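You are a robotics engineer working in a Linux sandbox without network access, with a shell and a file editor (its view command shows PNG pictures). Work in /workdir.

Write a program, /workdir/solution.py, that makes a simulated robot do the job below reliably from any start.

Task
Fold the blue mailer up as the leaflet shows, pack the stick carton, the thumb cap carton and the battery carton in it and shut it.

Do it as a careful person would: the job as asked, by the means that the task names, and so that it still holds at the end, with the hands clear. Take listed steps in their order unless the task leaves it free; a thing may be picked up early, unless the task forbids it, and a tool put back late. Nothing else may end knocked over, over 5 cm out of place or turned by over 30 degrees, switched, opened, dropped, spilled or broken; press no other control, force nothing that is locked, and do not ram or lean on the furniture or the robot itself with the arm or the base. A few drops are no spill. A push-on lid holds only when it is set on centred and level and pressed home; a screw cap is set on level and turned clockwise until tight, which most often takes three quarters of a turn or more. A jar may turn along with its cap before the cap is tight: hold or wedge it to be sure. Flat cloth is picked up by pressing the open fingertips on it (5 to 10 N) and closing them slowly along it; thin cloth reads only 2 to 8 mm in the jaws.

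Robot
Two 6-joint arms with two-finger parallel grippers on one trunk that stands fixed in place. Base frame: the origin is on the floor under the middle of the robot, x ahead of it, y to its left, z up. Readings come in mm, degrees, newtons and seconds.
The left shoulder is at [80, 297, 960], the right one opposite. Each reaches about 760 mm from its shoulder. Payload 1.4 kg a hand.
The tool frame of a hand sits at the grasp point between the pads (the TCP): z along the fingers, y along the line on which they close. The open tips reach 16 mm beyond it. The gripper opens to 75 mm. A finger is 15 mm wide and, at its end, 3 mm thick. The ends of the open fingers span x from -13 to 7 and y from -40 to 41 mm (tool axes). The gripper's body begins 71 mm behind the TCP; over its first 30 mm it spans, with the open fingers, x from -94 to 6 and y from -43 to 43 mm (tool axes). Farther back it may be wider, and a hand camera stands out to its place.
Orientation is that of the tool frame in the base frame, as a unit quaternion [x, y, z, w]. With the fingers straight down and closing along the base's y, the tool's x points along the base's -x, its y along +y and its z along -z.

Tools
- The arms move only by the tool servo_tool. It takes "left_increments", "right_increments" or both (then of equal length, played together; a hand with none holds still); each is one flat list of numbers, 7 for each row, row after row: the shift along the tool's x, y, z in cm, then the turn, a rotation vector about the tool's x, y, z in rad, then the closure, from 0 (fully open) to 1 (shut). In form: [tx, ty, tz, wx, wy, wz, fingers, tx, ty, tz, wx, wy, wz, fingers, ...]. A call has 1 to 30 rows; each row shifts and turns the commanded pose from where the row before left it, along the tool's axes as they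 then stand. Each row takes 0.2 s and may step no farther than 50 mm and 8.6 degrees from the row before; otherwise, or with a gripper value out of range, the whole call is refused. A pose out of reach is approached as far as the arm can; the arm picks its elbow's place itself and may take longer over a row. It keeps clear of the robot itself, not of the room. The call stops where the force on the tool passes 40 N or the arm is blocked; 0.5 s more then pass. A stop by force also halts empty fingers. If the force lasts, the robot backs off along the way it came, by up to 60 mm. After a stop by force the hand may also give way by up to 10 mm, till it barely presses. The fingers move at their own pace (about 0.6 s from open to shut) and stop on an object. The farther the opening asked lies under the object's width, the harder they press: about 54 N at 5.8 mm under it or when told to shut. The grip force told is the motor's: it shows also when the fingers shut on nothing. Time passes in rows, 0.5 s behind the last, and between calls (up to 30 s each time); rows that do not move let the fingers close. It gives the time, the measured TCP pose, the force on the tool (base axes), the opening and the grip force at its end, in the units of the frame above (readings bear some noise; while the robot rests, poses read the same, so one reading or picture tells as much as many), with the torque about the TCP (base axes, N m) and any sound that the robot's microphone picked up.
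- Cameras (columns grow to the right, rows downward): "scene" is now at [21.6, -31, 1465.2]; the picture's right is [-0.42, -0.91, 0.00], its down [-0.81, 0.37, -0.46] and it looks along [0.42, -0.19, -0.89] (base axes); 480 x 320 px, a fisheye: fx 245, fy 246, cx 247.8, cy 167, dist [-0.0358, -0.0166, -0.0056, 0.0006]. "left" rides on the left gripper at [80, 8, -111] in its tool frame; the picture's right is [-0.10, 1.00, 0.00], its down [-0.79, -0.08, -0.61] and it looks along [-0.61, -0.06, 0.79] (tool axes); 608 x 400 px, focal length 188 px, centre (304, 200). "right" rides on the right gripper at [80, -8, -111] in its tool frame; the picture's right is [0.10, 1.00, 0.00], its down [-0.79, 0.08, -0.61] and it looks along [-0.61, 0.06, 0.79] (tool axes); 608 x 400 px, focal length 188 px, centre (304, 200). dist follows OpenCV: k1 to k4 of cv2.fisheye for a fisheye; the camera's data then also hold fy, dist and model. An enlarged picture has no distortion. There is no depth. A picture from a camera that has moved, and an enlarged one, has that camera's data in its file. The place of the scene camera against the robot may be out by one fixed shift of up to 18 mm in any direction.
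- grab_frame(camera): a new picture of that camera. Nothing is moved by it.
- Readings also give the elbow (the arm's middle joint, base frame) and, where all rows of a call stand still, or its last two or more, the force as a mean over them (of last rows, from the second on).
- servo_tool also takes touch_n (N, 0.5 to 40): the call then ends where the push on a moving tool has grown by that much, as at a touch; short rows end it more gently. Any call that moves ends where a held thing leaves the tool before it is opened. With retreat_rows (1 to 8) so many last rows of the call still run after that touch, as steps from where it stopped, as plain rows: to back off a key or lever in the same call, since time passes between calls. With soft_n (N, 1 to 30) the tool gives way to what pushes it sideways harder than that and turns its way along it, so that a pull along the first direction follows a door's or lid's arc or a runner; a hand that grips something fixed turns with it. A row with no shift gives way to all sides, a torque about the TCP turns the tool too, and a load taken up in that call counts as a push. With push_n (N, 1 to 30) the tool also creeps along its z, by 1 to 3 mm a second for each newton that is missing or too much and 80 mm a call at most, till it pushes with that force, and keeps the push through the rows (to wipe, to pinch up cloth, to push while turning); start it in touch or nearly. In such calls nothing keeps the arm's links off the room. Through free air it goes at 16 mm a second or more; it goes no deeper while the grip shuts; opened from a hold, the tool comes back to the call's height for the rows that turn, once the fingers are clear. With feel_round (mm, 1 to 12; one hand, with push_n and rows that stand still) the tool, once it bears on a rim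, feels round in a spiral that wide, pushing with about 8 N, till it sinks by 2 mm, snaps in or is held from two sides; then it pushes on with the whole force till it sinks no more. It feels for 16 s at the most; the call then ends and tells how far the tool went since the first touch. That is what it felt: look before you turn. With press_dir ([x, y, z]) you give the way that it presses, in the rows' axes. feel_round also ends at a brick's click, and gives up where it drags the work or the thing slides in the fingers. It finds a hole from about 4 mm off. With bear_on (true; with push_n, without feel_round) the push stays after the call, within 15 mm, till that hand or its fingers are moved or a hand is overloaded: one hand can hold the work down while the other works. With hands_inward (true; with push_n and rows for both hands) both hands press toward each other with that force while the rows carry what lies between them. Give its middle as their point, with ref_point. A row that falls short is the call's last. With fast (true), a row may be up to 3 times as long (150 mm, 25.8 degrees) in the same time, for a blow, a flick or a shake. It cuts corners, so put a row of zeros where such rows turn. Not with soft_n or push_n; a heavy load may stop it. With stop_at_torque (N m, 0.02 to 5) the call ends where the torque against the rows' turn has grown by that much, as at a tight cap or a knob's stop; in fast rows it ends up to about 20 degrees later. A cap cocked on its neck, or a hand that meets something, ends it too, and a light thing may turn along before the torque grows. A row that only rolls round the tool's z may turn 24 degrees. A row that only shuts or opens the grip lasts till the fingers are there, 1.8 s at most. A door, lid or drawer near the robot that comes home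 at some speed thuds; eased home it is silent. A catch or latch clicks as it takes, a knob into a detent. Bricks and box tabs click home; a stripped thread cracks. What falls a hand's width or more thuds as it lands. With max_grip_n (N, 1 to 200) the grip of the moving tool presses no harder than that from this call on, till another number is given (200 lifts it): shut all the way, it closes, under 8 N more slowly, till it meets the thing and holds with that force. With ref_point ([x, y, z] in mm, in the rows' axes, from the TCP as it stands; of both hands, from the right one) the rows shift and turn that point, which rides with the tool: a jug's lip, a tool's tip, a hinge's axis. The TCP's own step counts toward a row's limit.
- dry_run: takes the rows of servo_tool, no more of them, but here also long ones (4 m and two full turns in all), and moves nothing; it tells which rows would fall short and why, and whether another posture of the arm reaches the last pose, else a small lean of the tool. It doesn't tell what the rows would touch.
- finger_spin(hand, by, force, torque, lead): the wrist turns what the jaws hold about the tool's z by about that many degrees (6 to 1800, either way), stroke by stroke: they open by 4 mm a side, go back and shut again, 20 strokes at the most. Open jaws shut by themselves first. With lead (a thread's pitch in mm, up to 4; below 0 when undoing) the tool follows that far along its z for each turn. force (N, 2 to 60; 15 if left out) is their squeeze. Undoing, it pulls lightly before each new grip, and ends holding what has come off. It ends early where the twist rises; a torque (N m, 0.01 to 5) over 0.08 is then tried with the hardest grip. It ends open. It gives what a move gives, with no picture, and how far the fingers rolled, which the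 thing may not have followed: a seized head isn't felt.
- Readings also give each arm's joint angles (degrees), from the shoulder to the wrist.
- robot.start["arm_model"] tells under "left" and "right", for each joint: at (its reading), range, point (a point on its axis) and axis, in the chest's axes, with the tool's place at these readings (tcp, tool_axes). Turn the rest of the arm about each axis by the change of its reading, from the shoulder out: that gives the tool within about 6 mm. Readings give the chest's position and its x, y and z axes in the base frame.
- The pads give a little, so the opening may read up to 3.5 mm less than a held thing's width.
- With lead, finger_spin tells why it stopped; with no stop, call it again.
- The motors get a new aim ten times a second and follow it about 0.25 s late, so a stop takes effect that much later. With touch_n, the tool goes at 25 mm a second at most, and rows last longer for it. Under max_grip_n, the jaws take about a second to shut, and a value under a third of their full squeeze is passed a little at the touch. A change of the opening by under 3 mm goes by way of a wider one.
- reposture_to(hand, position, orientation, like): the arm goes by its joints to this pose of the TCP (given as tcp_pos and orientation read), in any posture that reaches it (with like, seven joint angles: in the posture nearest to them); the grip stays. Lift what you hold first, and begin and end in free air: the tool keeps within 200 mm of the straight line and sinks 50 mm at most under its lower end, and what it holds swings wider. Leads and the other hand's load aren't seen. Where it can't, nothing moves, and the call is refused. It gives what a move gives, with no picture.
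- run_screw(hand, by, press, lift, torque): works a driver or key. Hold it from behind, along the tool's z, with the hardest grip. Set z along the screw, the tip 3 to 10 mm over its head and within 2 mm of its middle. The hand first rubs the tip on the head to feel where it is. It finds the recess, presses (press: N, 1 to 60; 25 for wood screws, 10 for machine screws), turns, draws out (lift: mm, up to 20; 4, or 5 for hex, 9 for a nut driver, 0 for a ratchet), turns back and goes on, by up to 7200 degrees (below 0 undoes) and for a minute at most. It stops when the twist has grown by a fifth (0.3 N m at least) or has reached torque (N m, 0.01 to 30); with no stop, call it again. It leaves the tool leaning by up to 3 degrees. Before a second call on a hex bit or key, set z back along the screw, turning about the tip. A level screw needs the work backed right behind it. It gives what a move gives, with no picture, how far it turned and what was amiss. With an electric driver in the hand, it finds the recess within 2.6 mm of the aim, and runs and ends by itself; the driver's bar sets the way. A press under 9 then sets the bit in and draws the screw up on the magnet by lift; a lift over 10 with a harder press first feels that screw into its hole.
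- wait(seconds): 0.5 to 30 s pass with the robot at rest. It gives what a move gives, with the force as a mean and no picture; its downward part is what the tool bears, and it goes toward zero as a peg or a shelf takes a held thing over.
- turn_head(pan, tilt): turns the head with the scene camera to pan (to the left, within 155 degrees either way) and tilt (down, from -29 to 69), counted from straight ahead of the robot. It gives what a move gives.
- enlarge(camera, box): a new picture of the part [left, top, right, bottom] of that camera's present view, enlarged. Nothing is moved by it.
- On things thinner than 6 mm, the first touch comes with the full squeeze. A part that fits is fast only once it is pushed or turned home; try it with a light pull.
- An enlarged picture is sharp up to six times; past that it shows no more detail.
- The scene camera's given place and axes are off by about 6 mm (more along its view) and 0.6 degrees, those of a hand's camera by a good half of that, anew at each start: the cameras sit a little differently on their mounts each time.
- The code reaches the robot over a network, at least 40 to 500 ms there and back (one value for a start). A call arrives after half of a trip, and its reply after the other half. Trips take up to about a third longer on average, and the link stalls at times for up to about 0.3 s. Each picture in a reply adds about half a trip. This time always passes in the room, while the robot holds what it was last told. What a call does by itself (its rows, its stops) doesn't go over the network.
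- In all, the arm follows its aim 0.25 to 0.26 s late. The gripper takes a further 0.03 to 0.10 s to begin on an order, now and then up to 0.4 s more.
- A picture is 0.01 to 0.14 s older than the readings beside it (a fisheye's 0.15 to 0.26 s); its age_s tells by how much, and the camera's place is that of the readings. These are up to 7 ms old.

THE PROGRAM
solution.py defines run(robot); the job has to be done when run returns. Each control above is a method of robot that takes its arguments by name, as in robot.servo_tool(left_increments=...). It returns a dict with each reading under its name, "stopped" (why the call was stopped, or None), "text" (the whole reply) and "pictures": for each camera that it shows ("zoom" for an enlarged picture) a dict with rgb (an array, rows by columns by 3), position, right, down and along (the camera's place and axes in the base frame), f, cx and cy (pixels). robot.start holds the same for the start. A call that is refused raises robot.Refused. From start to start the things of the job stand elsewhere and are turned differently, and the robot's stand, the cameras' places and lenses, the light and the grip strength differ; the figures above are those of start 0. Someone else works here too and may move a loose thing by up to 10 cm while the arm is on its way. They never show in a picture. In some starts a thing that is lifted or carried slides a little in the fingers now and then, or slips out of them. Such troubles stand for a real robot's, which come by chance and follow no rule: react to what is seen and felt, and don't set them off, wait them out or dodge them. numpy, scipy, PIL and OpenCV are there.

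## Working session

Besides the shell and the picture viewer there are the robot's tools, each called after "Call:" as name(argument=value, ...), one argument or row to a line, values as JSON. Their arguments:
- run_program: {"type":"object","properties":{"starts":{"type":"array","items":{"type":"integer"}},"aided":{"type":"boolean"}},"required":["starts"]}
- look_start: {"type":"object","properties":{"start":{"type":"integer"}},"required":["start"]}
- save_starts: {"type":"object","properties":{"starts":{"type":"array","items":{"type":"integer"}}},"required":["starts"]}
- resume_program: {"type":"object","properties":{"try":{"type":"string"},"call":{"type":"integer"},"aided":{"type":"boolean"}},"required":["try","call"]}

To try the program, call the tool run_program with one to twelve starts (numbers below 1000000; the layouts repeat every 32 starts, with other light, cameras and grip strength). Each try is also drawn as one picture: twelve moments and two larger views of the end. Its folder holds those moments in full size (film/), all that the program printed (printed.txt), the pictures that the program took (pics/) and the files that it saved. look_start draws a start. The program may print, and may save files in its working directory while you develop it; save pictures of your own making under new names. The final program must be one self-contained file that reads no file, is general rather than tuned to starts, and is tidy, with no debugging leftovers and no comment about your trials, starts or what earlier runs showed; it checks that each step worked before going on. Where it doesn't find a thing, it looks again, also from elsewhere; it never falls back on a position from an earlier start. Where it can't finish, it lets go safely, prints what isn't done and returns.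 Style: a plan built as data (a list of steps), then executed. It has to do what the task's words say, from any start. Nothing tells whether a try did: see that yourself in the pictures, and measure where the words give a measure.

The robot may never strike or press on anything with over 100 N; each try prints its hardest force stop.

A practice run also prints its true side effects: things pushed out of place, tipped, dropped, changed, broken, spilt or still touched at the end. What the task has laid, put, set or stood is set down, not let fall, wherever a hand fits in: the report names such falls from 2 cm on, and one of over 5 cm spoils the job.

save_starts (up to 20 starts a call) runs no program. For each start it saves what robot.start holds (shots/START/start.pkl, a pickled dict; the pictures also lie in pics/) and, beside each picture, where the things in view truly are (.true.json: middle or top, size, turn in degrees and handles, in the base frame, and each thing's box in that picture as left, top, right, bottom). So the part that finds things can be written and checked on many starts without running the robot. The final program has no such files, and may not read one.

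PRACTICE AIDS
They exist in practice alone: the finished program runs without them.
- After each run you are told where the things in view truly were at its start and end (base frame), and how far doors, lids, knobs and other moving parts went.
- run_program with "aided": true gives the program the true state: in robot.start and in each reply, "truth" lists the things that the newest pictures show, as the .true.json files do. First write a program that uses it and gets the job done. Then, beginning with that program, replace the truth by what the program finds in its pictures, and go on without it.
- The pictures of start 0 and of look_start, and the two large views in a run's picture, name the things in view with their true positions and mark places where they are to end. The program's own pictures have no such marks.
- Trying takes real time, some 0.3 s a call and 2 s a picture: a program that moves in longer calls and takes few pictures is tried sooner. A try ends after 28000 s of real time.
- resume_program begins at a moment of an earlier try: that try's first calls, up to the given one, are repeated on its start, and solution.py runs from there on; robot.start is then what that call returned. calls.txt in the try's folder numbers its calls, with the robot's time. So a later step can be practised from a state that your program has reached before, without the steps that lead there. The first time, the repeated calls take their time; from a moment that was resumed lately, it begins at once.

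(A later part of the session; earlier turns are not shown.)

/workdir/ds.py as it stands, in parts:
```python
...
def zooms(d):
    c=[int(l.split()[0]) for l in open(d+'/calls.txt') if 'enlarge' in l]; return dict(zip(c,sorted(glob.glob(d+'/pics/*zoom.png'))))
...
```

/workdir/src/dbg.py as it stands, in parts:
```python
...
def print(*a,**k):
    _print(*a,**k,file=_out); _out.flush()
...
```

```bash
cd /workdir; for s in 64 70 83; do echo == $s; sed -n '/^12 fold the left front/,/^15 roll\|! check 24[01]\|! check 260/p' runs/104_start$s/log.txt | cut -c1-150 | head -60; done; echo == 92;  sed -n '/^12 fold the left front/,/^15 roll/p' runs/104_start92/log.txt | cut -c1-150
```

```text
== 64
12 fold the left front ear in c199 1134s  M(407,9,-2) 
      200 r bear_down  [ 0. -0. -3.] F [-3.  0. 10.] w2.5 M(407,9,-2) 
      202 l loosen_side  [ 1.  0. -2.] F [ 2.  1. -3.] w0.0 M(406,8,-3) t14 FW=79 ROW=4
      203 r loosen_side  [ 5. -1. -3.] F [ 5. -2. 15.] w2.5 M(408,1,-3) FW=91 LIW=4 LOW=9 LWT=5 ROW=1
    look 204 e(-1,3,0) LOW=6/9
      205 l loosen_side  [0. 1. 1.] F [2. 1. 1.] w0.0 M(408,1,-3) LOW=56
      206 l loosen_side  [ 3.  0. -3.] F [-1. -0. -2.] w0.0 M(408,2,-3) LWT=1
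    look 207 e(1,4,0) LOW=21/56
13 loosen the left side flap c207 1184s  M(408,2,-3) 
      208 l take  [ 1. -3. -3.] F [ 1. -0.  3.] w2.5 M(410,2,-3) LFE=84 LOW=23
      209 l bear_down  [ 3. -4. -5.] F [ 2. -0. 16.] w2.5 M(410,2,-3) 
      210 r release  [-1. -2. -1.] F [-1.  3. -0.] w24.5 M(410,2,-3) LIW=1
    look 211 e(0,3,0) BW=64/64
      212 r raise_back  [ 2. -2. -1.] F [ 2. -3.  2.] w2.2 M(410,2,-3) RBE=91
      213 r raise_back  [ 1. -2. -1.] F [-2.  1.  5.] w2.2 M(410,2,-3) BW=89
      214 r bear_down  [ 2. -4. -3.] F [-1.  0. 12.] w2.2 M(410,2,-3) 
      215 l release  [ 2. -0. -3.] F [-1. -2. -1.] w24.5 M(410,2,-3) 
    look 216 e(1,3,0) BW=91/90 FW=90/91
14 set the back wall upright c216 1263s  M(410,2,-3) 
      217 r bear_down  [ 2. -0. -3.] F [-2.  2. 10.] w2.2 M(410,2,-3) 
      219 l roll_side  [ 1.  0. -3.] F [ 2.  2. -2.] w0.0 M(410,2,-3) 
   >> 221 stopped in row 9 (left hand): the held thing left the tool; the commanded pose is now the measured one
      222 l roll_side  [ 2. 12. 13.] F [5. 0. 9.] w33.8 M(425,0,-13) FW=86 LBE=90 LFE=90 LIW=57 LOW=90 LWT=98 RBE=83 RFE=95
      223 l lock_side  [-4.  7.  8.] F [1. 1. 2.] w16.6 M(421,-1,-10) LIW=98 LWT=73
      224 l lock_side  [-0. -4.  2.] F [ 0.  1. -2.] w25.6 M(418,-2,-8) LIW=55 LLW=24 LOW=60 LWT=56 RBE=88
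      226 l lock_side  [-1. -5.  3.] F [-1.  0. -2.] w0.0 M(418,-2,-8) LOW=56
    look 227 e(-1,3,0) LOW=58/56
  ! check 227 M(418,-2,-8) 
      228 l park  [5. 5. 0.] F [-1. -1. -2.] w0.0 M(418,-1,-8) FW=81
    look 231 e(1,2,1) LOW=60/56 LWT=29/57 LIW=89/56
  ! check 231 M(418,-1,-8) 
      232 r bear_down  [ 1. -0. -4.] F [ 2. -1. 14.] w2.2 M(418,-1,-8) RBE=91
      233 l roll_side  [-2. -1. -3.] F [ 2.  1. -1.] w0.0 M(418,-1,-8) 
      235 l roll_side  [ 9. 10.  7.] F [ 6. -2.  7.] w33.8 M(434,1,-17) LFE=93 LIW=87 LOW=90 LWT=75 RBE=82
      236 l lock_side  [ 0. 10.  1.] F [-3.  4. -2.] w34.2 M(433,1,-17) LFE=89
      237 l lock_side  [ 21. -34. -35.] F [ -2.   3. -11.] w33.5 M(402,30,2) t10 LIW=105 LWT=68 RBE=98 ROW=10
      239 l lock_side  [41. 48.  1.] F [  3.  11. -11.] w20.5 M(461,52,-42) t21 LIW=122 LWT=58 RBE=51 ROW=16 RWT=5
    look 240 e(61,9,44) LOW=69/90
  ! check 240 M(461,52,-42) t21 
== 70
12 fold the left front ear in c193 1088s  M(403,20,0) 
      194 r bear_down  [ 0. -3. -4.] F [-1.  1. 14.] w2.4 M(403,20,0) 
      196 l loosen_side  [-3.  0. -2.] F [ 1.  1. -3.] w0.0 M(406,24,0) t13 FW=80 ROW=4
      197 r loosen_side  [ 1.  0. -4.] F [ 1.  0. 13.] w2.4 M(410,17,0) FW=90 LIW=6 LOW=12 LWT=7 ROW=1
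    look 198 e(-0,2,-0) LOW=12/12
      199 l loosen_side  [-3.  0.  2.] F [ 2.  1. -1.] w0.0 M(410,17,0) LOW=60
      200 l loosen_side  [-2.  0. -2.] F [ 1.  2. -1.] w0.0 M(410,18,0) LIW=1 LWT=1
    look 201 e(1,2,-0) LOW=24/60
13 loosen the left side flap c201 1139s  M(410,18,0) 
      203 l take  [-1. -2. -3.] F [ 1. -1.  2.] w2.4 M(411,17,0) LOW=25
      204 l bear_down  [ 0. -3. -6.] F [ 1.  0. 13.] w2.4 M(411,17,0) 
      205 r release  [-2.  4. -0.] F [-1.  1. -0.] w24.5 M(411,17,0) 
    look 206 e(-1,3,-1) BW=62/62
      207 r raise_back  [-0.  1. -0.] F [ 2. -0.  4.] w2.1 M(412,18,0) RBE=90
      208 r raise_back  [-1.  0.  0.] F [ 0. -1.  7.] w2.1 M(412,18,0) BW=90
      209 r bear_down  [-1. -2. -3.] F [-0. -2. 13.] w2.1 M(412,18,0) 
      210 l release  [-2.  1. -1.] F [-1. -1. -2.] w24.5 M(413,18,0) 
    look 211 e(0,2,-0) BW=91/91 FW=89/89
14 set the back wall upright c211 1214s  M(413,18,0) 
      212 r bear_down  [-1. -1. -4.] F [ 1. -0. 13.] w2.1 M(413,18,0) 
      214 l roll_side  [-3.  0. -1.] F [ 1.  1. -2.] w0.0 M(413,18,0) 
      216 l roll_side  [-2.  4.  3.] F [ 3. -3.  8.] w32.9 M(413,17,0) LIW=94 LOW=90 LWT=66
      217 l lock_side  [ 0.  2. -3.] F [-1.  1. -0.] w8.8 M(412,16,0) LFE=90 LIW=115
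      218 l lock_side  [-2.  1. -3.] F [-2.  1. -3.] w12.6 M(412,16,0) 
      219 l lock_side  [-2. -3.  3.] F [ 2. -6. 25.] w8.8 M(412,16,0) 
      220 l lock_side  [-2. -3.  3.] F [ 3. -6. 24.] w8.8 M(412,16,0) 
      221 l lock_side  [-2. -3.  3.] F [ 1. -6. 25.] w8.8 M(412,16,0) 
      222 l lock_side  [-2. -3.  3.] F [ 2. -6. 25.] w8.8 M(412,16,0) 
      223 l lock_side  [-3.  1. -1.] F [-1.  1. -1.] w17.8 M(412,16,0) LWT=59
      224 l lock_side  [-2. -3.  4.] F [ 2. -7. 27.] w8.8 M(412,16,0) LIW=119
      225 l lock_side  [-2. -3.  4.] F [ 2. -5. 27.] w8.8 M(412,16,0) 
      226 l lock_side  [-2. -2.  4.] F [ 2. -7. 27.] w8.8 M(412,16,0) 
      227 l lock_side  [-1. -2.  4.] F [ 2. -6. 27.] w8.8 M(412,16,0) 
      228 l lock_side  [-3.  1. -0.] F [-0. -2. -0.] w14.7 M(412,16,0) LIW=116
      229 l lock_side  [-2. -2.  3.] F [ 1. -7. 27.] w8.8 M(412,16,0) LIW=119
      230 l lock_side  [-2. -2.  3.] F [ 4. -6. 26.] w8.8 M(413,16,0) 
      231 l lock_side  [-2. -2.  3.] F [ 3. -6. 26.] w8.8 M(413,16,0) 
      232 l lock_side  [-2. -2.  3.] F [ 3. -7. 27.] w8.8 M(413,16,0) 
      233 l lock_side  [-4.  1. -2.] F [ 1. -1. -3.] w24.5 M(410,14,2) LIW=72 LOW=52 LWT=36
      235 l lock_side  [-2.  0. -3.] F [-0. -1. -2.] w0.0 M(410,14,2) 
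    look 236 e(-1,1,-0) LOW=51/50
  ! check 236 M(410,14,2) 
    look 237 e(-1,1,-0) LOW=51/50 LWT=39/36 LIW=71/72
  ! check 237 M(410,14,2) 
      238 r bear_down  [ 1.  1. -4.] F [-1. -0. 12.] w2.1 M(410,14,2) 
      239 l roll_side  [-2. -1. -3.] F [ 0. -2.  2.] w74.9 M(410,14,2) LOW=48
      240 l roll_side  [-3. -2.  2.] F [ 3. -4. 10.] w34.6 M(407,12,4) LIW=103 LOW=90 LWT=57
      241 l lock_side  [-1.  1. -4.] F [-1.  2. -0.] w8.8 M(408,13,3) LIW=120 LWT=60
      242 l lock_side  [-2.  1. -4.] F [-2.  2. -2.] w12.6 M(409,13,3) 
      243 l lock_side  [-2. -3. -0.] F [ 1. -3. 23.] w9.4 M(408,13,3) 
      244 l lock_side  [-2. -2. -0.] F [ 1. -3. 23.] w9.1 M(408,13,3) LIW=116 LWT=64
      245 l lock_side  [-3. -3. -0.] F [ 3. -3. 23.] w9.1 M(408,13,3) 
      246 l lock_side  [-3. -3. -0.] F [ 2. -4. 24.] w8.8 M(408,13,3) 
      247 l lock_side  [-4.  1. -4.] F [ 0. -0. -2.] w17.8 M(409,13,3) FW=87 LWT=60
      248 l lock_side  [-2. -2.  5.] F [ 2. -7. 26.] w8.8 M(409,13,3) 
      249 l lock_side  [-2. -2.  5.] F [ 3. -6. 26.] w8.8 M(409,13,3) 
      250 l lock_side  [-2. -2.  5.] F [ 2. -7. 25.] w8.8 M(409,13,3) 
      251 l lock_side  [-2. -2.  5.] F [ 2. -6. 27.] w8.8 M(409,13,3) 
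      252 l lock_side  [-3.  2.  1.] F [ 0. -0. -1.] w14.7 M(409,13,3) 
      253 l lock_side  [-2. -1.  5.] F [ 3. -7. 27.] w8.8 M(409,13,2) 
== 83
12 fold the left front ear in c336 1819s  M(407,23,-2) 
      337 r bear_down  [ 0. -2. -6.] F [-1.  0. 13.] w2.6 M(407,23,-3) 
      339 l loosen_side  [ 5. -0.  1.] F [ 3.  1. -3.] w0.0 M(407,25,-3) t13 FW=81 ROW=4
      340 r loosen_side  [ 1.  0. -7.] F [ 0.  1. 15.] w2.6 M(412,20,-3) FW=91 LIW=5 LOW=9 LWT=5 ROW=0
    look 341 e(-1,2,1) LOW=9/9
      342 l loosen_side  [3. 2. 4.] F [ 3.  2. -2.] w0.0 M(412,20,-3) LOW=55
      343 l loosen_side  [5. 2. 0.] F [-1. -0. -1.] w0.0 M(412,20,-3) LIW=1 LWT=1
    look 344 e(-1,2,1) LOW=20/55
13 loosen the left side flap c344 1891s  M(412,20,-3) 
      345 l take  [ 4. -3.  2.] F [1. 0. 5.] w2.6 M(412,20,-3) LFE=83 LOW=20
      346 l bear_down  [ 6. -3. -0.] F [ 2. -1. 15.] w2.6 M(412,20,-3) 
      347 r release  [-4.  1. -1.] F [-1.  2. -0.] w25.5 M(412,20,-3) 
    look 348 e(-1,3,1) BW=63/62
      349 r raise_back  [ 2. -3. -7.] F [ 0. -0.  1.] w2.1 M(413,20,-3) RBE=91
      350 r raise_back  [-1. -1. -8.] F [-1.  4.  2.] w2.1 M(413,20,-3) BW=90 LOW=15
      351 r bear_down  [ -1.  -3. -11.] F [-3.  5. 11.] w2.1 M(413,20,-3) 
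      352 l release  [ 5.  1. -1.] F [-1. -1. -2.] w24.7 M(412,20,-3) 
    look 353 e(-1,1,1) BW=91/90 FW=91/91
14 set the back wall upright c353 1980s  M(412,20,-3) 
      354 r bear_down  [ -2.  -1. -10.] F [-2.  5.  9.] w2.1 M(411,21,-2) 
      356 l roll_side  [5. 1. 0.] F [ 1.  1. -1.] w0.0 M(410,21,-2) 
   >> 358 stopped in row 9 (left hand): the held thing left the tool; the commanded pose is now the measured one
      359 l roll_side  [ 1.  9. 10.] F [ 4. -0.  7.] w34.3 M(422,20,-10) FW=85 LBE=90 LFE=90 LIW=59 LOW=90 LWT=98 RBE=84 RFE=86
      360 l lock_side  [-2.  4.  6.] F [-1.  2. -0.] w14.0 M(417,18,-7) LIW=105 LWT=70
      361 l lock_side  [ 4. -1.  2.] F [-0.  1. -2.] w25.0 M(415,18,-7) LIW=56 LLW=17 LOW=57 LWT=55 RBE=87
      363 l lock_side  [6. 0. 4.] F [-0. -1. -2.] w0.0 M(415,18,-7) LBE=86 LFE=82 LOW=52 LWT=58
    look 364 e(-1,3,1) LOW=55/52
  ! check 364 M(415,18,-7) 
      365 l park  [ 3. -0.  2.] F [-1. -1. -1.] w0.0 M(415,18,-7) 
    look 368 e(-2,2,1) LOW=56/52 LWT=39/58 LIW=78/53
  ! check 368 M(415,18,-7) 
      369 r bear_down  [  1.  -6. -11.] F [1. 3. 9.] w2.1 M(414,20,-10) 
      370 l roll_side  [-0.  0.  0.] F [ 1.  3. -2.] w0.0 M(413,20,-10) 
      372 l roll_side  [-2. -2. -0.] F [ 2. -2.  3.] w34.3 M(411,17,-9) LFE=89 LIW=81 LOW=89 LWT=80
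      373 l lock_side  [-1. -2. -1.] F [-2.  2. -1.] w8.8 M(411,17,-8) LBE=90 LIW=110 LWT=70
      374 l lock_side  [-1. -2. -2.] F [ 0.  1. -2.] w12.7 M(411,17,-8) 
   >> 375 heard: click
   >> 375 stopped in row 12 (left hand): the force on the tool passed its limit at 40 N (the readings are from after the stop); th
  ! failed 375 stopped in row 12 (left hand): the force on the tool passed its limit at 40 N (the reading ['roll_side:1651', 'lock_side:1667', '_go3:2
      376 r release  [-1. -6. -7.] F [-1.  1. -1.] w25.2 M(412,18,-8) 
      377 r back_off  [ 1. -3. -5.] F [ 0.  0. -1.] w39.0 M(412,18,-8) 
      378 r park  [0. 6. 0.] F [-1.  1.  0.] w0.0 M(412,17,-8) 
      381 l back_off  [ 2. -3. -3.] F [-0. -0. -1.] w23.4 M(408,20,-7) 
      382 l park  [-0.  0. -1.] F [-1. -0. -0.] w0.0 M(408,20,-7) 
    look 385 e(-1,3,0) LOW=92/90 LWT=48/83 LIW=81/96
15 roll the left wall over c385 2227s  M(408,20,-7) 
== 92
12 fold the left front ear in c216 1185s  M(405,24,2) 
      217 r bear_down  [ 1. -6. -2.] F [-2. -2. 11.] w2.6 M(403,25,3) 
      219 l loosen_side  [-3. -0. -1.] F [ 2.  0. -2.] w0.0 M(407,25,3) t14 FW=77 ROW=4
      220 r loosen_side  [ 4. -1. -2.] F [ 3. -0. 12.] w2.6 M(411,18,3) FW=89 LIW=6 LOW=12 LWT=7 ROW=0
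    look 221 e(0,0,-1) LOW=13/12
      222 l loosen_side  [-4. -2.  1.] F [2. 1. 0.] w0.0 M(411,18,3) LOW=61
      223 l loosen_side  [-0. -1. -2.] F [-0.  2. -3.] w0.0 M(411,19,3) LIW=1 LWT=1
    look 224 e(1,0,-1) LOW=25/61
13 loosen the left side flap c224 1250s  M(411,19,3) 
      226 l take  [ 0. -3. -3.] F [ 2. -0.  2.] w2.4 M(411,19,3) LOW=26
      227 l bear_down  [ 2. -3. -4.] F [ 3. -1. 16.] w2.4 M(411,19,3) 
      228 r release  [3. 1. 3.] F [-1. -1. -1.] w24.6 M(411,19,3) 
    look 229 e(1,2,-1) BW=63/62
      230 r raise_back  [ 2. -2. -0.] F [ 1. -3. -0.] w2.2 M(411,18,3) RBE=89
      231 r raise_back  [ 0. -2. -1.] F [-1. -1.  8.] w2.2 M(411,18,3) BW=89
      232 r bear_down  [-1. -5. -3.] F [-0. -1. 13.] w2.2 M(411,18,3) 
      233 l release  [-1. -4. -4.] F [-1. -0. -2.] w24.4 M(412,18,3) 
    look 234 e(1,1,-1) BW=90/90 FW=88/89
14 set the back wall upright c234 1342s  M(412,18,3) 
      235 r bear_down  [-2. -1. -4.] F [-1.  1. 10.] w2.2 M(412,18,3) 
      237 l roll_side  [-1. -2. -2.] F [ 1.  1. -2.] w0.0 M(412,18,3) 
      239 l roll_side  [-5.  2.  3.] F [ 4. -4.  7.] w34.8 M(408,12,6) LBE=90 LIW=60 LOW=90 LWT=99 RBE=93
      240 l lock_side  [-4.  2. -2.] F [-4.  5. -4.] w9.2 M(407,12,6) LFE=90 LIW=110 LWT=70
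      241 l lock_side  [-4.  2. -2.] F [-2.  2. -2.] w13.2 M(407,12,6) 
   >> 242 heard: click
      242 l lock_side  [-4. -2.  4.] F [ 2. -3. 24.] w9.9 M(407,13,6) LIW=91 LWT=89
      243 l lock_side  [-2. -0. -2.] F [ 0. -0. -2.] w25.3 M(407,13,6) 
      245 l lock_side  [-3. -2. -0.] F [ 0.  0. -1.] w0.0 M(407,12,6) 
    look 246 e(-1,1,-1) LOW=91/90
15 roll the left wall over c246 1448s  M(407,12,6) 
```

```bash
cd /workdir; for d in runs/104_start* runs/101_start*; do grep -q "^14 set" $d/log.txt || continue; echo == $d; sed -n '/^14 set/,/^17 roll/p' $d/log.txt | grep -E "roll_side|lock_side|>>|!|^1[5-7] " | grep -v "w0.0" | awk '/^1[57] /{n=0} {n++; if(n<=7 || /^1[5-7] /) print}' | grep -v "^1[5-7] " | cut -c4-125; done | sed 's/  */ /g' | head -230
```

```text
== runs/104_start64
>> 221 stopped in row 9 (left hand): the held thing left the tool; the commanded pose is now the measured one
 222 l roll_side [ 2. 12. 13.] F [5. 0. 9.] w33.8 M(425,0,-13) FW=86 LBE=90 LFE=90 LIW=57 LOW=90 LWT=98 RBE=83 RFE=95
 223 l lock_side [-4. 7. 8.] F [1. 1. 2.] w16.6 M(421,-1,-10) LIW=98 LWT=73
 224 l lock_side [-0. -4. 2.] F [ 0. 1. -2.] w25.6 M(418,-2,-8) LIW=55 LLW=24 LOW=60 LWT=56 RBE=88
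 check 227 M(418,-2,-8) 
 check 231 M(418,-1,-8) 
 235 l roll_side [ 9. 10. 7.] F [ 6. -2. 7.] w33.8 M(434,1,-17) LFE=93 LIW=87 LOW=90 LWT=75 RBE=82
== runs/104_start66
 189 l roll_side [-4. 2. 1.] F [ 2. -1. 7.] w34.1 M(403,10,4) LBE=90 LIW=61 LOW=90 LWT=98 RBE=94
 190 l lock_side [-1. 3. -1.] F [-3. 3. -4.] w9.2 M(404,10,4) LFE=90 LIW=110 LWT=70
 191 l lock_side [-2. 3. -1.] F [-1. 0. -2.] w13.2 M(404,10,4) 
>> 192 heard: click
 192 l lock_side [-4. -1. -0.] F [-0. -1. 21.] w9.7 M(404,11,4) LIW=91 LWT=90
 193 l lock_side [-0. 1. -1.] F [ 1. 0. -3.] w25.1 M(404,11,4) 
 212 r roll_side [-0. 3. 4.] F [ 3. -2. 4.] w32.3 M(405,12,6) RBE=90 RIW=60 ROW=90 RWT=99
 213 r lock_side [1. 2. 2.] F [-3. 2. -2.] w8.8 M(405,12,5) RFE=90 RIW=110 RWT=70
 214 r lock_side [2. 1. 2.] F [ 0. -0. -2.] w13.0 M(405,11,5) 
>> 215 heard: click
 215 r lock_side [ 1. -1. 3.] F [ 2. -1. 19.] w9.5 M(404,11,5) RIW=99 RWT=82
== runs/104_start70
 216 l roll_side [-2. 4. 3.] F [ 3. -3. 8.] w32.9 M(413,17,0) LIW=94 LOW=90 LWT=66
 217 l lock_side [ 0. 2. -3.] F [-1. 1. -0.] w8.8 M(412,16,0) LFE=90 LIW=115
 218 l lock_side [-2. 1. -3.] F [-2. 1. -3.] w12.6 M(412,16,0) 
 219 l lock_side [-2. -3. 3.] F [ 2. -6. 25.] w8.8 M(412,16,0) 
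 220 l lock_side [-2. -3. 3.] F [ 3. -6. 24.] w8.8 M(412,16,0) 
 221 l lock_side [-2. -3. 3.] F [ 1. -6. 25.] w8.8 M(412,16,0) 
 222 l lock_side [-2. -3. 3.] F [ 2. -6. 25.] w8.8 M(412,16,0) 
== runs/104_start81
 218 l roll_side [-5. 2. 1.] F [-0. -1. 5.] w33.8 M(407,22,1) LBE=90 LIW=60 LOW=90 LWT=98 RBE=94
 219 l lock_side [-3. 2. -2.] F [-4. 5. -5.] w9.7 M(406,22,1) LFE=90 LIW=110 LWT=70
 220 l lock_side [-4. 3. -0.] F [-2. 2. -2.] w13.3 M(407,23,1) 
>> 221 heard: click
 221 l lock_side [-3. -1. 1.] F [-0. -3. 20.] w9.9 M(406,23,1) LIW=92 LWT=89
 222 l lock_side [ 3. 2. -1.] F [-1. 1. -1.] w25.1 M(406,23,1) 
 241 r roll_side [-4. 7. 5.] F [ 4. -2. 6.] w28.1 M(409,35,4) RBE=90 RIW=68 ROW=90 RWT=94
 242 r lock_side [-5. 6. 3.] F [-2. 3. -1.] w10.6 M(407,35,3) LIW=88 LWT=93 RFE=90 RIW=109 RWT=69
 243 r lock_side [-4. 6. 2.] F [-2. 1. -1.] w13.1 M(407,34,3) 
>> 244 heard: click
 244 r lock_side [-5. -1. 2.] F [ 1. -1. 20.] w9.4 M(406,34,3) RIW=100 RWT=80
== runs/104_start83
>> 358 stopped in row 9 (left hand): the held thing left the tool; the commanded pose is now the measured one
 359 l roll_side [ 1. 9. 10.] F [ 4. -0. 7.] w34.3 M(422,20,-10) FW=85 LBE=90 LFE=90 LIW=59 LOW=90 LWT=98 RBE=84 RFE=
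 360 l lock_side [-2. 4. 6.] F [-1. 2. -0.] w14.0 M(417,18,-7) LIW=105 LWT=70
 361 l lock_side [ 4. -1. 2.] F [-0. 1. -2.] w25.0 M(415,18,-7) LIW=56 LLW=17 LOW=57 LWT=55 RBE=87
 check 364 M(415,18,-7) 
 check 368 M(415,18,-7) 
 372 l roll_side [-2. -2. -0.] F [ 2. -2. 3.] w34.3 M(411,17,-9) LFE=89 LIW=81 LOW=89 LWT=80
 401 r roll_side [-4. 2. 0.] F [ 2. -1. 2.] w33.8 M(400,24,2) RFE=90 RIW=70 ROW=90 RWT=90
 402 r lock_side [-1. 1. -2.] F [-3. 2. -1.] w9.1 M(398,23,1) RIW=110 RWT=70
 403 r lock_side [-1. -1. -3.] F [-0. 1. -2.] w12.7 M(398,23,1) 
>> 404 heard: click
 404 r lock_side [-2. -5. -3.] F [-1. 0. 18.] w9.1 M(397,23,0) RIW=98 RWT=82
== runs/104_start87
 200 l roll_side [-3. -0. 2.] F [ 1. -2. 6.] w31.9 M(397,9,4) LBE=90 LFE=90 LIW=63 LOW=90 LWT=98 RBE=95
 201 l lock_side [-1. 2. -2.] F [-2. 1. -4.] w9.5 M(397,11,3) LIW=111 LWT=70
 202 l lock_side [-1. 1. -1.] F [-0. 0. -2.] w13.4 M(397,11,3) 
 203 l lock_side [-1. -2. 4.] F [ 2. -7. 26.] w9.0 M(398,12,3) 
 204 l lock_side [-0. -1. 4.] F [ 2. -7. 27.] w9.0 M(398,12,3) LIW=107 LWT=73
 205 l lock_side [-0. -1. 5.] F [ 1. -7. 25.] w9.0 M(398,12,3) 
 206 l lock_side [-0. -1. 5.] F [ 2. -7. 25.] w9.0 M(398,12,3) 
 228 r roll_side [-5. 3. 3.] F [ 3. -3. 3.] w34.1 M(396,18,4) RBE=90 RIW=59 ROW=90 RWT=99
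 229 r lock_side [-1. 2. 1.] F [-4. 2. -4.] w8.7 M(394,18,3) RIW=110 RWT=70
 230 r lock_side [-1. 0. 0.] F [-1. 0. -1.] w12.7 M(394,17,3) 
 231 r lock_side [-0. -4. 6.] F [ 1. -6. 24.] w8.8 M(393,17,3) RIW=104 RWT=76
 232 r lock_side [-0. -4. 6.] F [ 2. -5. 24.] w8.8 M(393,17,3) 
== runs/104_start88
 168 l roll_side [-3. -0. 2.] F [ 2. -0. 7.] w34.0 M(405,5,4) LBE=90 LIW=60 LOW=90 LWT=98 RBE=93
 169 l lock_side [-1. 1. -0.] F [-4. 4. -4.] w9.2 M(405,5,3) LFE=90 LIW=110 LWT=70
 170 l lock_side [-1. 1. 1.] F [-4. 3. -2.] w13.3 M(405,5,3) 
>> 171 heard: click
 171 l lock_side [-1. -4. 1.] F [ 1. -2. 21.] w10.0 M(405,7,3) LIW=91 LWT=89
 172 l lock_side [ 3. -1. 0.] F [ 1. -0. -1.] w25.2 M(405,7,3) 
 191 r roll_side [-3. 4. 4.] F [ 1. -1. 4.] w32.9 M(404,13,6) RBE=90 RIW=59 ROW=90 RWT=99
 192 r lock_side [-1. 3. 3.] F [-2. 2. -2.] w9.2 M(403,13,5) LIW=88 LWT=93 RFE=90 RIW=110 RWT=70
 193 r lock_side [-1. 2. 3.] F [-1. -0. -1.] w12.9 M(403,13,5) 
>> 194 heard: click
 194 r lock_side [-1. -1. 5.] F [ 1. -2. 22.] w9.2 M(402,13,5) RIW=98 RWT=82
== runs/104_start91
 247 l roll_side [-2. 4. 2.] F [ 1. -2. 6.] w32.0 M(404,26,3) LBE=90 LIW=62 LOW=90 LWT=99
 248 l lock_side [-2. 2. -0.] F [-4. 6. -6.] w9.5 M(403,26,3) LFE=90 LIW=110 LWT=70 RBE=94
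 249 l lock_side [-1. 3. 1.] F [-1. 1. -2.] w13.2 M(404,26,3) 
>> 250 heard: click
 250 l lock_side [-1. -1. 2.] F [ 0. -1. 21.] w9.8 M(404,27,3) LIW=91 LWT=89
 251 l lock_side [2. 1. 1.] F [-1. 1. -2.] w25.2 M(404,27,3) 
 270 r roll_side [-1. 4. 4.] F [ 2. -2. 5.] w33.5 M(405,30,4) RBE=90 RIW=59 ROW=90 RWT=99
 271 r lock_side [0. 4. 3.] F [-2. 3. -3.] w11.2 M(404,30,4) LIW=88 LWT=93 RFE=90 RIW=108 RWT=70
 272 r lock_side [1. 2. 2.] F [ 0. -0. -1.] w12.8 M(404,30,4) 
>> 273 heard: click
 273 r lock_side [ 1. -1. 3.] F [ 2. -3. 22.] w9.5 M(404,30,4) RIW=99 RWT=81
== runs/104_start92
 239 l roll_side [-5. 2. 3.] F [ 4. -4. 7.] w34.8 M(408,12,6) LBE=90 LIW=60 LOW=90 LWT=99 RBE=93
 240 l lock_side [-4. 2. -2.] F [-4. 5. -4.] w9.2 M(407,12,6) LFE=90 LIW=110 LWT=70
 241 l lock_side [-4. 2. -2.] F [-2. 2. -2.] w13.2 M(407,12,6) 
>> 242 heard: click
 242 l lock_side [-4. -2. 4.] F [ 2. -3. 24.] w9.9 M(407,13,6) LIW=91 LWT=89
 243 l lock_side [-2. -0. -2.] F [ 0. -0. -2.] w25.3 M(407,13,6) 
 265 r roll_side [-2. 3. 5.] F [ 4. -2. 5.] w33.9 M(396,20,1) RBE=90 RIW=59 ROW=90 RWT=99
 266 r lock_side [1. 3. 3.] F [-2. 2. -3.] w8.8 M(394,19,0) LWT=92 RFE=90 RIW=113 RWT=67
 267 r lock_side [1. 1. 3.] F [-1. 1. -2.] w12.8 M(394,18,0) RIW=109
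 268 r lock_side [ 0. -6. -1.] F [ 1. -1. 19.] w8.8 M(393,18,0) RIW=102 RWT=78
 269 r lock_side [ 0. -6. -1.] F [ 1. -1. 18.] w8.8 M(393,18,0) 
== runs/104_start94
 227 l roll_side [-4. -2. 1.] F [ 1. -1. 3.] w33.8 M(402,18,3) LBE=89 LFE=90 LIW=61 LOW=89 LWT=98 RBE=94
 228 l lock_side [-1. 0. 1.] F [-3. 4. -6.] w9.4 M(403,21,2) LIW=110 LWT=70
 229 l lock_side [ 0. -0. 1.] F [-2. 1. -2.] w13.1 M(402,22,2) 
>> 230 heard: click
 230 l lock_side [-0. -5. 0.] F [-0. -2. 17.] w9.2 M(401,22,2) LIW=92 LWT=88
 231 l lock_side [ 2. -1. 2.] F [-1. 2. -2.] w25.1 M(402,22,2) 
 250 r roll_side [-6. 3. 2.] F [1. 0. 3.] w34.0 M(395,35,2) RBE=90 RIW=59 ROW=90 RWT=99
 251 r lock_side [-3. 2. 1.] F [-4. 3. -4.] w9.2 M(393,34,1) LIW=89 LWT=91 RFE=90 RIW=113 RWT=67
 252 r lock_side [-3. 1. 0.] F [-2. 0. -2.] w12.9 M(393,34,1) RIW=108
>> 253 heard: click
 253 r lock_side [-3. -4. -2.] F [ 0. -1. 19.] w9.4 M(392,34,1) RIW=97 RWT=84
== runs/101_start0
 242 l roll_side [-3. 3. 5.] F [ 4. -2. 11.] w34.1 M(390,8,3) LIW=91 LOW=90 LWT=68
>> 243 stopped in row 5 (left hand): the held thing left the tool; the commanded pose is now the measured one
 244 l lock_side [-2. 4. -1.] F [-3. 2. -1.] w9.1 M(391,9,3) LFE=90 LIW=112
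 245 l lock_side [-3. 2. -0.] F [-2. 1. -2.] w13.0 M(390,9,3) 
>> 246 heard: click
 246 l lock_side [-4. -4. 2.] F [ 1. -3. 20.] w10.4 M(389,8,4) LIW=96 LWT=84
 247 l lock_side [-2. -2. 0.] F [ 1. -1. -2.] w25.2 M(389,8,4) RBE=94
 271 r roll_side [0. 2. 2.] F [2. 1. 2.] w32.0 M(385,8,2) RBE=90 RIW=61 ROW=90 RWT=99
 272 r lock_side [ 2. 2. -1.] F [-2. 2. -5.] w8.6 M(384,8,2) RFE=90 RIW=111 RWT=69
 273 r lock_side [ 2. 1. -1.] F [-1. 2. -2.] w12.5 M(384,8,2) 
>> 274 heard: click
 274 r lock_side [ 3. -1. 1.] F [ 0. -2. 22.] w9.4 M(384,8,2) RIW=92 RWT=88
== runs/101_start1
 231 l roll_side [-6. 3. 3.] F [ 2. -2. 4.] w33.4 M(396,17,1) LBE=90 LIW=61 LOW=90 LWT=99
 232 l lock_side [-3. 4. 1.] F [-3. 4. -4.] w9.5 M(396,18,1) LIW=110 LWT=70 RBE=93
 233 l lock_side [-3. 4. 1.] F [-2. 0. -1.] w13.3 M(396,18,1) 
>> 234 heard: click
 234 l lock_side [-2. 0. 4.] F [ 1. -2. 23.] w9.8 M(395,19,1) LIW=91 LWT=89
 235 l lock_side [-1. -0. -0.] F [-0. 0. -2.] w25.1 M(395,19,1) 
 254 r roll_side [-4. 1. 3.] F [ 2. -0. 2.] w34.1 M(389,26,-1) RBE=90 RIW=58 ROW=90 RWT=99
 255 r lock_side [-3. 1. 2.] F [ 1. 1. -0.] w14.6 M(389,25,-1) RFE=90 RIW=102 RWT=72
 256 r lock_side [-1. 0. 1.] F [-1. 1. -1.] w13.3 M(389,25,-1) RIW=108
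>> 257 heard: click
 257 r lock_side [-2. -6. -3.] F [-1. -0. 19.] w8.8 M(388,25,-1) FW=85 RIW=97 RWT=83
== runs/101_start13
 268 l roll_side [-5. 0. 2.] F [ 2. -1. 3.] w34.6 M(392,1,4) LBE=90 LFE=90 LIW=61 LOW=90 LWT=98 RBE=95
 269 l lock_side [-2. 2. 0.] F [-3. 5. -4.] w9.4 M(393,4,4) LIW=110 LWT=70
 270 l lock_side [-1. 0. -0.] F [-1. 2. -2.] w13.3 M(393,4,4) 
>> 271 heard: click
 271 l lock_side [-1. -3. 1.] F [ 0. -0. 21.] w9.4 M(392,4,3) LIW=93 LWT=87
 272 l lock_side [ 1. -1. 2.] F [ 1. -0. -2.] w25.2 M(393,4,3) 
 291 r roll_side [-4. 2. -0.] F [ 1. -1. 2.] w34.2 M(389,7,4) RBE=90 RFE=92 RIW=60 ROW=90 RWT=98
 292 r lock_side [-1. 0. -2.] F [-2. 1. -3.] w8.6 M(387,6,4) RIW=110 RWT=70
 293 r lock_side [-1. -0. -2.] F [-0. -0. 0.] w12.6 M(387,6,4) 
 294 r lock_side [ 1. -5. 6.] F [ 2. -8. 27.] w8.6 M(387,6,4) 
 295 r lock_side [-0. 1. 1.] F [-1. 1. -2.] w24.5 M(387,6,4) RIW=104 RWT=75
== runs/101_start16
 221 l roll_side [ 4. 14. 11.] F [ 3. -0. 7.] w33.0 M(410,21,-8) FW=85 LBE=90 LIW=64 LOW=90 LWT=96 RBE=82
 222 l lock_side [-1. 5. 5.] F [ 1. -0. 4.] w9.0 M(404,17,-4) LIW=110 LWT=70 RBE=86
 223 l lock_side [-1. 5. 4.] F [-1. 2. 0.] w13.2 M(403,17,-4) LIW=101 LWT=78
 224 l lock_side [-1. -3. 7.] F [ 2. -7. 27.] w9.0 M(403,17,-3) FW=81
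>> 225 heard: click
 225 l lock_side [ 1. 1. -0.] F [-0. 0. -2.] w24.9 M(403,17,-3) LLW=24
 246 r roll_side [1. 4. 1.] F [ 2. -1. 6.] w34.2 M(385,21,0) RBE=90 RFE=90 RIW=73 ROW=90 RWT=86
 247 r lock_side [ 4. 3. -0.] F [-2. 1. -2.] w8.7 M(384,21,0) RIW=111 RWT=69
 248 r lock_side [ 4. 3. -0.] F [-1. 1. -1.] w13.7 M(384,21,0) RIW=108
 249 r lock_side [ 2. -1. 6.] F [ 1. -5. 24.] w8.7 M(384,21,0) 
 250 r lock_side [ 5. 2. -1.] F [ 0. 1. -2.] w24.6 M(384,21,0) 
== runs/101_start20
 224 l roll_side [-6. 3. 3.] F [ 3. -4. 8.] w33.8 M(388,13,5) LBE=90 LIW=61 LOW=90 LWT=98 RBE=94
 225 l lock_side [-4. 4. -1.] F [-2. 2. -3.] w9.4 M(388,13,5) LFE=90 LIW=110 LWT=70
 226 l lock_side [-3. 4. -1.] F [-2. 1. -2.] w13.3 M(388,13,5) 
>> 227 heard: click
 227 l lock_side [-3. 2. 4.] F [ 1. -3. 26.] w10.1 M(389,14,4) LIW=91 LWT=90
 228 l lock_side [-1. -1. 1.] F [-0. 0. -2.] w25.2 M(389,14,4) 
 247 r roll_side [-1. 6. 2.] F [ 1. -2. 4.] w34.2 M(388,14,4) RBE=90 RIW=60 ROW=90 RWT=98
 248 r lock_side [ 2. 5. -1.] F [-2. 2. -3.] w8.6 M(387,14,3) RFE=90 RIW=108 RWT=73
 249 r lock_side [1. 5. 1.] F [-2. 1. -1.] w12.8 M(387,13,3) RIW=101 RWT=79
>> 250 heard: click
 250 r lock_side [3. 3. 6.] F [ 1. -5. 22.] w9.2 M(387,13,3) RWT=82
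== runs/101_start22
 241 l roll_side [-6. 1. 2.] F [ 1. -1. 4.] w33.7 M(390,-2,2) LBE=90 LIW=60 LOW=90 LWT=99 RBE=94
 242 l lock_side [-4. 3. 0.] F [-4. 4. -4.] w9.2 M(390,-1,1) LIW=110 LWT=70
 243 l lock_side [-3. 2. -0.] F [-2. 1. -1.] w13.2 M(390,-1,1) 
 244 l lock_side [-3. -1. 6.] F [ 1. -6. 26.] w8.9 M(390,1,1) 
 245 l lock_side [ 1. 1. -0.] F [ 1. 0. -2.] w24.8 M(390,1,0) 
 check 248 M(391,1,0) 
 check 249 M(391,1,0) 
 276 r roll_side [-4. 5. 1.] F [-0. 1. 3.] w34.3 M(389,6,3) RBE=90 RIW=60 ROW=90 RWT=98
 277 r lock_side [-1. 4. -2.] F [-2. 1. -3.] w8.6 M(388,5,2) RIW=110 RWT=70
 278 r lock_side [-1. 3. -2.] F [-0. -1. 0.] w12.5 M(388,5,2) 
>> 279 heard: click
 279 r lock_side [ 0. -0. 0.] F [ 3. -1. 22.] w9.2 M(387,4,2) RIW=95 RWT=85
== runs/101_start25
 209 l roll_side [-4. 6. 4.] F [ 3. -2. 6.] w33.6 M(403,23,-4) LBE=90 LIW=92 LOW=90 LWT=68
 210 l lock_side [-1. 3. -1.] F [-2. 1. -3.] w8.4 M(401,24,-3) LFE=90 LIW=112
 211 l lock_side [-2. 3. -1.] F [-1. 1. -2.] w12.5 M(401,24,-3) 
 212 l lock_side [-0. 0. 6.] F [ 2. -4. 25.] w9.1 M(399,24,-3) 
 213 l lock_side [2. 2. 1.] F [ 1. 0. -1.] w25.4 M(399,24,-2) LIW=66 LOW=51 LWT=38
 check 216 M(398,24,-3) 
 check 217 M(398,24,-3) 
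== runs/101_start29
>> 251 stopped in row 27 (left hand): the force on the tool passed its limit at 40 N (the readings are from after the stop
 failed 251 stopped in row 27 (left hand): the force on the tool passed its limit at 40 N (the reading ['roll_side:1539', 
 check 256 M(401,24,-2) 
>> 258 stopped in row 18 (left hand): the force on the tool passed its limit at 40 N (the readings are from after the stop
 failed 258 stopped in row 18 (left hand): the force on the tool passed its limit at 40 N (the reading ['roll_side:1539', 
 check 263 M(404,26,-4) RBE=87
 267 l roll_side [-5. 2. 3.] F [ 3. -3. 7.] w33.8 M(398,23,0) LBE=90 LFE=90 LIW=71 LOW=90 LWT=89 RBE=94
 293 r roll_side [ 0. -0. -2.] F [ 2. -1. 2.] w32.1 M(394,26,-2) RBE=90 RFE=90 RIW=71 ROW=90 RWT=91
 294 r lock_side [ 1. -0. -3.] F [-2. 1. -4.] w8.6 M(393,27,-2) RIW=111 RWT=69
 295 r lock_side [ 1. -1. -3.] F [-1. 1. -2.] w12.6 M(393,27,-2) 
 296 r lock_side [ 0. -5. 4.] F [ 2. -5. 24.] w8.6 M(393,27,-2) 
 297 r lock_side [ 1. -0. -1.] F [ 0. 0. -2.] w24.8 M(393,27,-2) RIW=106 RWT=73
== runs/101_start3
 236 l roll_side [-4. 1. 2.] F [ 2. -1. 4.] w33.9 M(386,10,2) LBE=90 LFE=94 LIW=69 LOW=90 LWT=90
 237 l lock_side [-2. 0. -1.] F [-1. 2. -3.] w9.0 M(384,10,2) LFE=90 LIW=110 LWT=70 RBE=93
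 238 l lock_side [-2. 1. 1.] F [-1. 1. -1.] w13.0 M(384,10,2) 
>> 239 heard: click
 239 l lock_side [-4. -1. 3.] F [ 0. -5. 22.] w9.2 M(384,11,2) LIW=99 LWT=82
 240 l lock_side [-1. -1. 1.] F [-0. 1. -2.] w24.8 M(384,11,2) 
>> 262 right hand out of reach, approached as far as the arm can: row 10 (row 10: the arm would meet the other arm; short 
 failed 262 a pose was out of reach ['roll_side:1540', '_go3:1885'] M(389,12,-1) RBE=90 RIW=66 ROW=90 RWT=91
 check 267 M(388,12,-2) 
>> 268 left hand out of reach, approached as far as the arm can: row 2 (row 2: the arm would meet the robot's body; short 
 failed 268 a pose was out of reach ['roll_side:1537', 'steady:1326', 'relieve:861'] M(388,12,-2) 
== runs/101_start31
 298 l roll_side [-3. 4. 2.] F [ 4. -3. 6.] w34.1 M(391,19,1) LBE=90 LIW=60 LOW=90 LWT=99
 299 l lock_side [-1. 3. -1.] F [-3. 4. -4.] w9.1 M(390,18,2) LFE=90 LIW=110 LWT=70
 300 l lock_side [-1. 3. -2.] F [-0. 1. 0.] w13.0 M(390,18,2) 
>> 301 heard: click
 301 l lock_side [-1. -0. 2.] F [ 1. -3. 25.] w9.9 M(390,19,2) LIW=90 LWT=90
 302 l lock_side [ 2. 1. -0.] F [ 0. 1. -2.] w25.0 M(390,19,2) 
 321 r roll_side [-1. 4. 2.] F [ 4. -0. 5.] w32.5 M(388,23,1) RIW=63 ROW=89 RWT=98
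 322 r lock_side [ 1. 5. -1.] F [-4. 3. -3.] w8.8 M(388,23,0) RIW=107 RWT=73
```

```bash
cd /workdir; cat fake.py; cat rep.py
```

```text
"""offline kinematic run: python3 fake.py layouts... [-a arms check] [-s from:to]"""
import sys,pickle,numpy as np,os,glob,re,subprocess,copy,time
from scipy.spatial.transform import Rotation
src=''.join(open(f).read() for f in sorted(glob.glob('/workdir/src/p[0-9]*'))); G={'__name__':'sol'}; exec(compile(src,'sol','exec'),G); globals().update({k:v for k,v in G.items() if not k.startswith('__')})
LAY={}
for l in open('/workdir/lay.txt'):
    v=[int(x) for x in re.findall(r'-?\d+',l)]; LAY[v[0]]=dict(front=v[1],right=v[3],M=v[5:8])
class Fake:
    Refused=KeyError
    def __init__(s,n): s.start=pickle.load(open(f'/workdir/shots/{n}/start.pkl','rb'))
    def reply(s):
        r=dict(s.start); r['text']=''; r['stopped']=None
        for h,a in s.job.body.arms.items():
            t=chain(h,a.joints)[0]; r[h+'_tcp_pos']=t.p; r[h+'_orientation']=Rotation.from_matrix(t.R).as_quat(); r[h+'_grip_width']=a.aim.opening+2*(a.aim.opening==59); r[h+'_wrist_force']=[0,0,0]
        return r
    def __getattr__(s,k): return lambda **kw: s.reply()
LOW={}
orows=Arm.rows_to
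def rows_to(a,aim):
    r=orows(a,aim); LOW['rows']=LOW.get('rows',0)+len(r)
    for k,v in((a.hand[0]+'l',100-np.linalg.norm(a.command.p-chain(a.hand,a.joints)[0].p)),(a.hand[0]+'m',solve_joints(a.hand,a.command)[1]),(a.hand[0]+'c',chest_clearance(a.command))):
        if v<LOW.get(k,99): LOW[k]=v; LOW[k+'@']=f"{J.box.inverse()(aim.tool.p).round()} q{solve_joints(a.hand,a.command)[0].round()}"
    return r
Arm.rows_to=rows_to
def balls(a):
    t,P,A=chain(a.hand,a.joints); w=a.aim.opening/2
    L=[((0,s*w,z),r) for s in(1,-1) for z,r in((12,5),(-10,10))]+[((x,s*(w+12),z),r) for s in(1,-1) for x,z,r in((-5,-35,14),(-35,-35,14),(-8,-58,16),(-45,-58,16),(-80,-60,14))]
    L+=[((x,y,-88),20) for x in(-12,-45,-76) for y in(-25,25)]+[((-44,0,z),34) for z in(-120,-150,-180)]+[((88,0,-124),24),((45,0,-135),10)]
    C=[t(p) for p,r in L]+[P[4],P[3],(P[3]+P[4])/2]+[P[2]+(P[3]-P[2])*k for k in(0,.2,.4,.6,.8)]; R=[r for p,r in L]+[45,45,40]+[45]*5
    C+=[P[4]+A[4]*HANDS[a.hand]*k for k in(35,70)]; R+=[34,34]
    return np.array(C),np.array(R)
def cloud(w):
    P=[]
    out=[(7,16),(-6,16),(-27,-7),(-50,-33),(-70,-47),(-97,-55),(-97,-71),(7,-71),(7,16)]
    for (a,b) in zip(out,out[1:]):
        for k in np.linspace(0,1,9):
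            x,z=np.array(a)+(np.array(b)-np.array(a))*k; th=np.interp(-z,(-16,10,45,65),(3,9,20,28))
            if x<-60: P+=[(x,y,z) for y in(-43,-20,0,20,43)]
            else: P+=[(x,s*(w/2+t),z) for s in(1,-1) for t in(0,th)]
    P+=[(x,y,z) for x in(-94,-60,-30,6) for y in(-43,-20,0,20,43) for z in(-71,-86,-101)]
    P+=[(88+a,b,-124+c) for a in(-17,17) for b in(-22,22) for c in(-17,17)]
    P+=[(-44+34*cos(a),34*sin(a),z) for a in range(0,360,45) for z in(-120,-150,-180)]
    return np.array(P,float)
def card_gap(tool,w,names,h):
    Fr=panel_frames(J.box,J.angles); C=tool(cloud(w)); best=(99,'')
    t,P,A=chain(h,solve_joints(h,tool)[0]); ax=A[4]*HANDS[h]; u=unit(np.cross(ax,A[3])); v=np.cross(ax,u)
    C=np.vstack([C]+[P[4]+ax*k+34*(u*cos(a)+v*sin(a)) for k in(30,65,100) for a in range(0,360,45)])
    for n in names:
        L=Fr[n].inverse()(C); O=PANELS[n].outline
        d=np.array([max(0,-cv2.pointPolygonTest(O,(float(p[0]),float(p[1])),True)) if abs(p[2])<40 else 99 for p in L])
        D=np.hypot(d,np.maximum(np.abs(L[:,2]-1.5)-1.5,0))
        if D.min()<best[0]: best=(D.min(),f"{n} pt{tool.inverse()(C[D.argmin()]).round()} tip{J.box.inverse()(tool(TIP)).round()}")
    return best
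omove=Body.move
def move(b,ways,step=30,grip=None):
    if '-a' in sys.argv:
        paths={h:b.arms[h].path(w,step) for h,w in ways.items()}
        for i in range(max(map(len,paths.values()))):
            S=[]
            for h,a in b.arms.items():
                c=copy.copy(a)
                if h in paths: c.aim=paths[h][min(i,len(paths[h])-1)]; c.joints=solve_joints(h,c.aim.tool)[0]
                S.append(balls(c))
            D=np.linalg.norm(S[0][0][:,None]-S[1][0],axis=2)-S[0][1][:,None]-S[1][1]
            if D.min()<LOW.get('arms',99): LOW['arms']=D.min(); LOW['arms@']=str([int(v) for v in np.unravel_index(D.argmin(),D.shape)])+sys._getframe(2).f_code.co_name
    if '-w' in sys.argv and J.angles['back']>50 and lo<=J.stepno<=22 and J.stepno!=18:
        for h,w in ways.items():
            for aim in b.arms[h].path(w,step):
                d,t=card_gap(aim.tool,aim.opening,('lid','tuck','left wing','right wing')+(('front','left inner','right inner','right wall') if 20<=J.stepno<=22 else ()),h)
                if d<LOW.get('card',99): LOW['card']=d; LOW['card@']=h+' '+t+' '+sys._getframe(2).f_code.co_name
    return omove(b,ways,step,grip)
Body.move=move
Hand.pinches=lambda *a:True
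Job.look=lambda *a,**k:0; Job.look_at_blank=lambda j:None; Job.look_for=lambda j,c:None
class FV:
    def blueness(s): return np.zeros((5,5))
    card=blueness
    def project(s,p): return (1,1)
Body.picture=Body.close_up=lambda *a:FV(); Carton.fit=lambda c,v,n:c.frame
G['note_packed']=lambda j:(j.right.park(),j.packed.append(min((c for c in j.cartons if c not in j.packed),key=lambda c:distance(c.frame.p))))
G['sight_blank']=lambda *a:None; G['check_held']=lambda *a:None; G['survey']=lambda j:j.together(Hand.parking)
def wrapf(name):
    o=G[name]
    def f(job,c,*a):
        p=c.frame.p.copy(); r=o(job,c,*a)
        if r and name=='draw_near': t=job.right.arm.aim.tool(TIP); d=unit((t-shoulder('right'))*(1,1,0)); c.frame=Frame(vec((t-38*d)[:2],740),c.frame.R)
        if r: J.log.append(f"{name[0]}:{c.colour[0]}{tuple(c.frame.p[:2].astype(int).tolist())}")
        return r
    G[name]=f
wrapf('carry_aside'); wrapf('draw_near')
def fit(c,v,n): return c.frame if np.linalg.norm(n-c.frame.p)<1 else level_frame(*n,-90)
Carton.fit=fit
args=[a for a in sys.argv[1:] if a.isdigit()]; sel=[a for a in sys.argv if ':' in a]; lo,hi=map(int,sel[0].split(':')) if sel else(0,99)
for n in map(int,args) if args else range(32):
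    F=Fake(n); J=F.job=Job(F); L=LAY[n]; T={t['name']:t for f in glob.glob(f'/workdir/shots/{n}/pics/*.true.json') for t in __import__('json').load(open(f))['things']}
    J.box=level_frame(*L['M'][:2],740,L['M'][2]-90); t=J.table; t.front,t.right=L['front'],L['right']
    t.top=np.uint8((t.points[...,0]>t.front)&(t.points[...,0]<t.front+470)&(t.points[...,1]>t.right))
    for c in J.cartons: c.frame=level_frame(*T[c.name]['centre'][:2],740,T[c.name]['yaw'])
    J.log=[]
    for i,s in enumerate(make_plan(J)):
        if i>hi: break
        LOW.clear(); J.stepno=i
        try: s.action()
        except Failed as e: print(n,'FAILED',s.name,e)
        if i in(2,19): J.log.append('|')
        bad=[f"{k}={LOW[k]:.0f} {LOW[k+'@']}" for k,lim in(('ll',-38),('rl',-38),('lm',4),('rm',4),('lc',2),('rc',2),('arms',20),('card',4)) if LOW.get(k,99)<lim]
        if i>=lo and (bad or '-v' in sys.argv): print(n,i,s.name,LOW.get('rows'),*bad)
    print(n,*J.log)
"""python3 rep.py run step [func]: replay a step offline from its saved state with that run's own code; rows of each call"""
import sys,os,io,zlib,numpy as np
from scipy.spatial.transform import Rotation
RUN,step=sys.argv[1],int(sys.argv[2]); only=sys.argv[3:] 
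src=open(f'/workdir/runs/{RUN}/solution.py').read().split('\nSTATE=[')[0].replace("open('log.txt','w')","sys.stdout")
os.chdir('/tmp'); G={'__name__':'sol'}; exec(compile(src,'sol','exec'),G); globals().update({k:v for k,v in G.items() if not k.startswith('__')})
fs=open('/workdir/fake.py').read(); exec(fs[fs.index('def cloud'):fs.index('def card_gap')])
class Fake:
    Refused=KeyError
    n=0; start={}
    def __getattr__(s,k):
        def f(**kw):
            s.n+=1; r={'text':'','stopped':None}
            for h,a in job.body.arms.items():
                t=chain(h,a.joints)[0]; r[h+'_tcp_pos']=t.p; r[h+'_orientation']=Rotation.from_matrix(t.R).as_quat(); r[h+'_grip_width']=a.aim.opening; r[h+'_wrist_force']=[0,0,0]
            return r
        return f
G['SPY']=F=Fake(); job,n,i,d=G['_U'](io.BytesIO(zlib.decompress(open(f'/workdir/runs/{RUN}/st_{step}.pkl','rb').read()))).load(); F.n=n
Hand.pinches=lambda *a:True; Job.look=lambda *a,**k:0; G['LOUD']=0
o=Arm.rows_to; K=[0]
def rows_to(a,aim):
    r=o(a,aim); K[0]+=len(r); fr=sys._getframe(); names=[]
    while fr: names.append(fr.f_code.co_name); fr=fr.f_back
    if not only or names[6 if names[5]=='_go3' else 3] in only or any(x in names for x in only):
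        C=aim.tool(cloud(aim.opening)); k=C[:,2].argmin(); cm=a.true_tool(a.command,a.errors)
        print(F.n+1,K[0],a.hand[0],job.box.inverse()(aim.tool(TIP)),'cmd',job.box.inverse()(cm(TIP)),'low',round(C[k,2]-740),cloud(aim.opening)[k],'q',a.joints,'m',round(solve_joints(a.hand,a.command)[1]))
    return r
Arm.rows_to=rows_to
p=Body.play
def play(b,*a): K[0]=0; return p(b,*a)
Body.play=play
print(job.box.p,job.home)
make_plan(job)[step].action()
```

```bash
cd /workdir; python3 - <<'E'
from ds import *
for s,calls in ((64,(216,227)),(83,(353,364)),(70,(211,236))):
    d=f'runs/104_start{s}'; z=zooms(d); print(s,[z[c] for c in calls])
E
```

```text
64 ['runs/104_start64/pics/255_zoom.png', 'runs/104_start64/pics/267_zoom.png']
83 ['runs/104_start83/pics/399_zoom.png', 'runs/104_start83/pics/411_zoom.png']
70 ['runs/104_start70/pics/250_zoom.png', 'runs/104_start70/pics/277_zoom.png']
```

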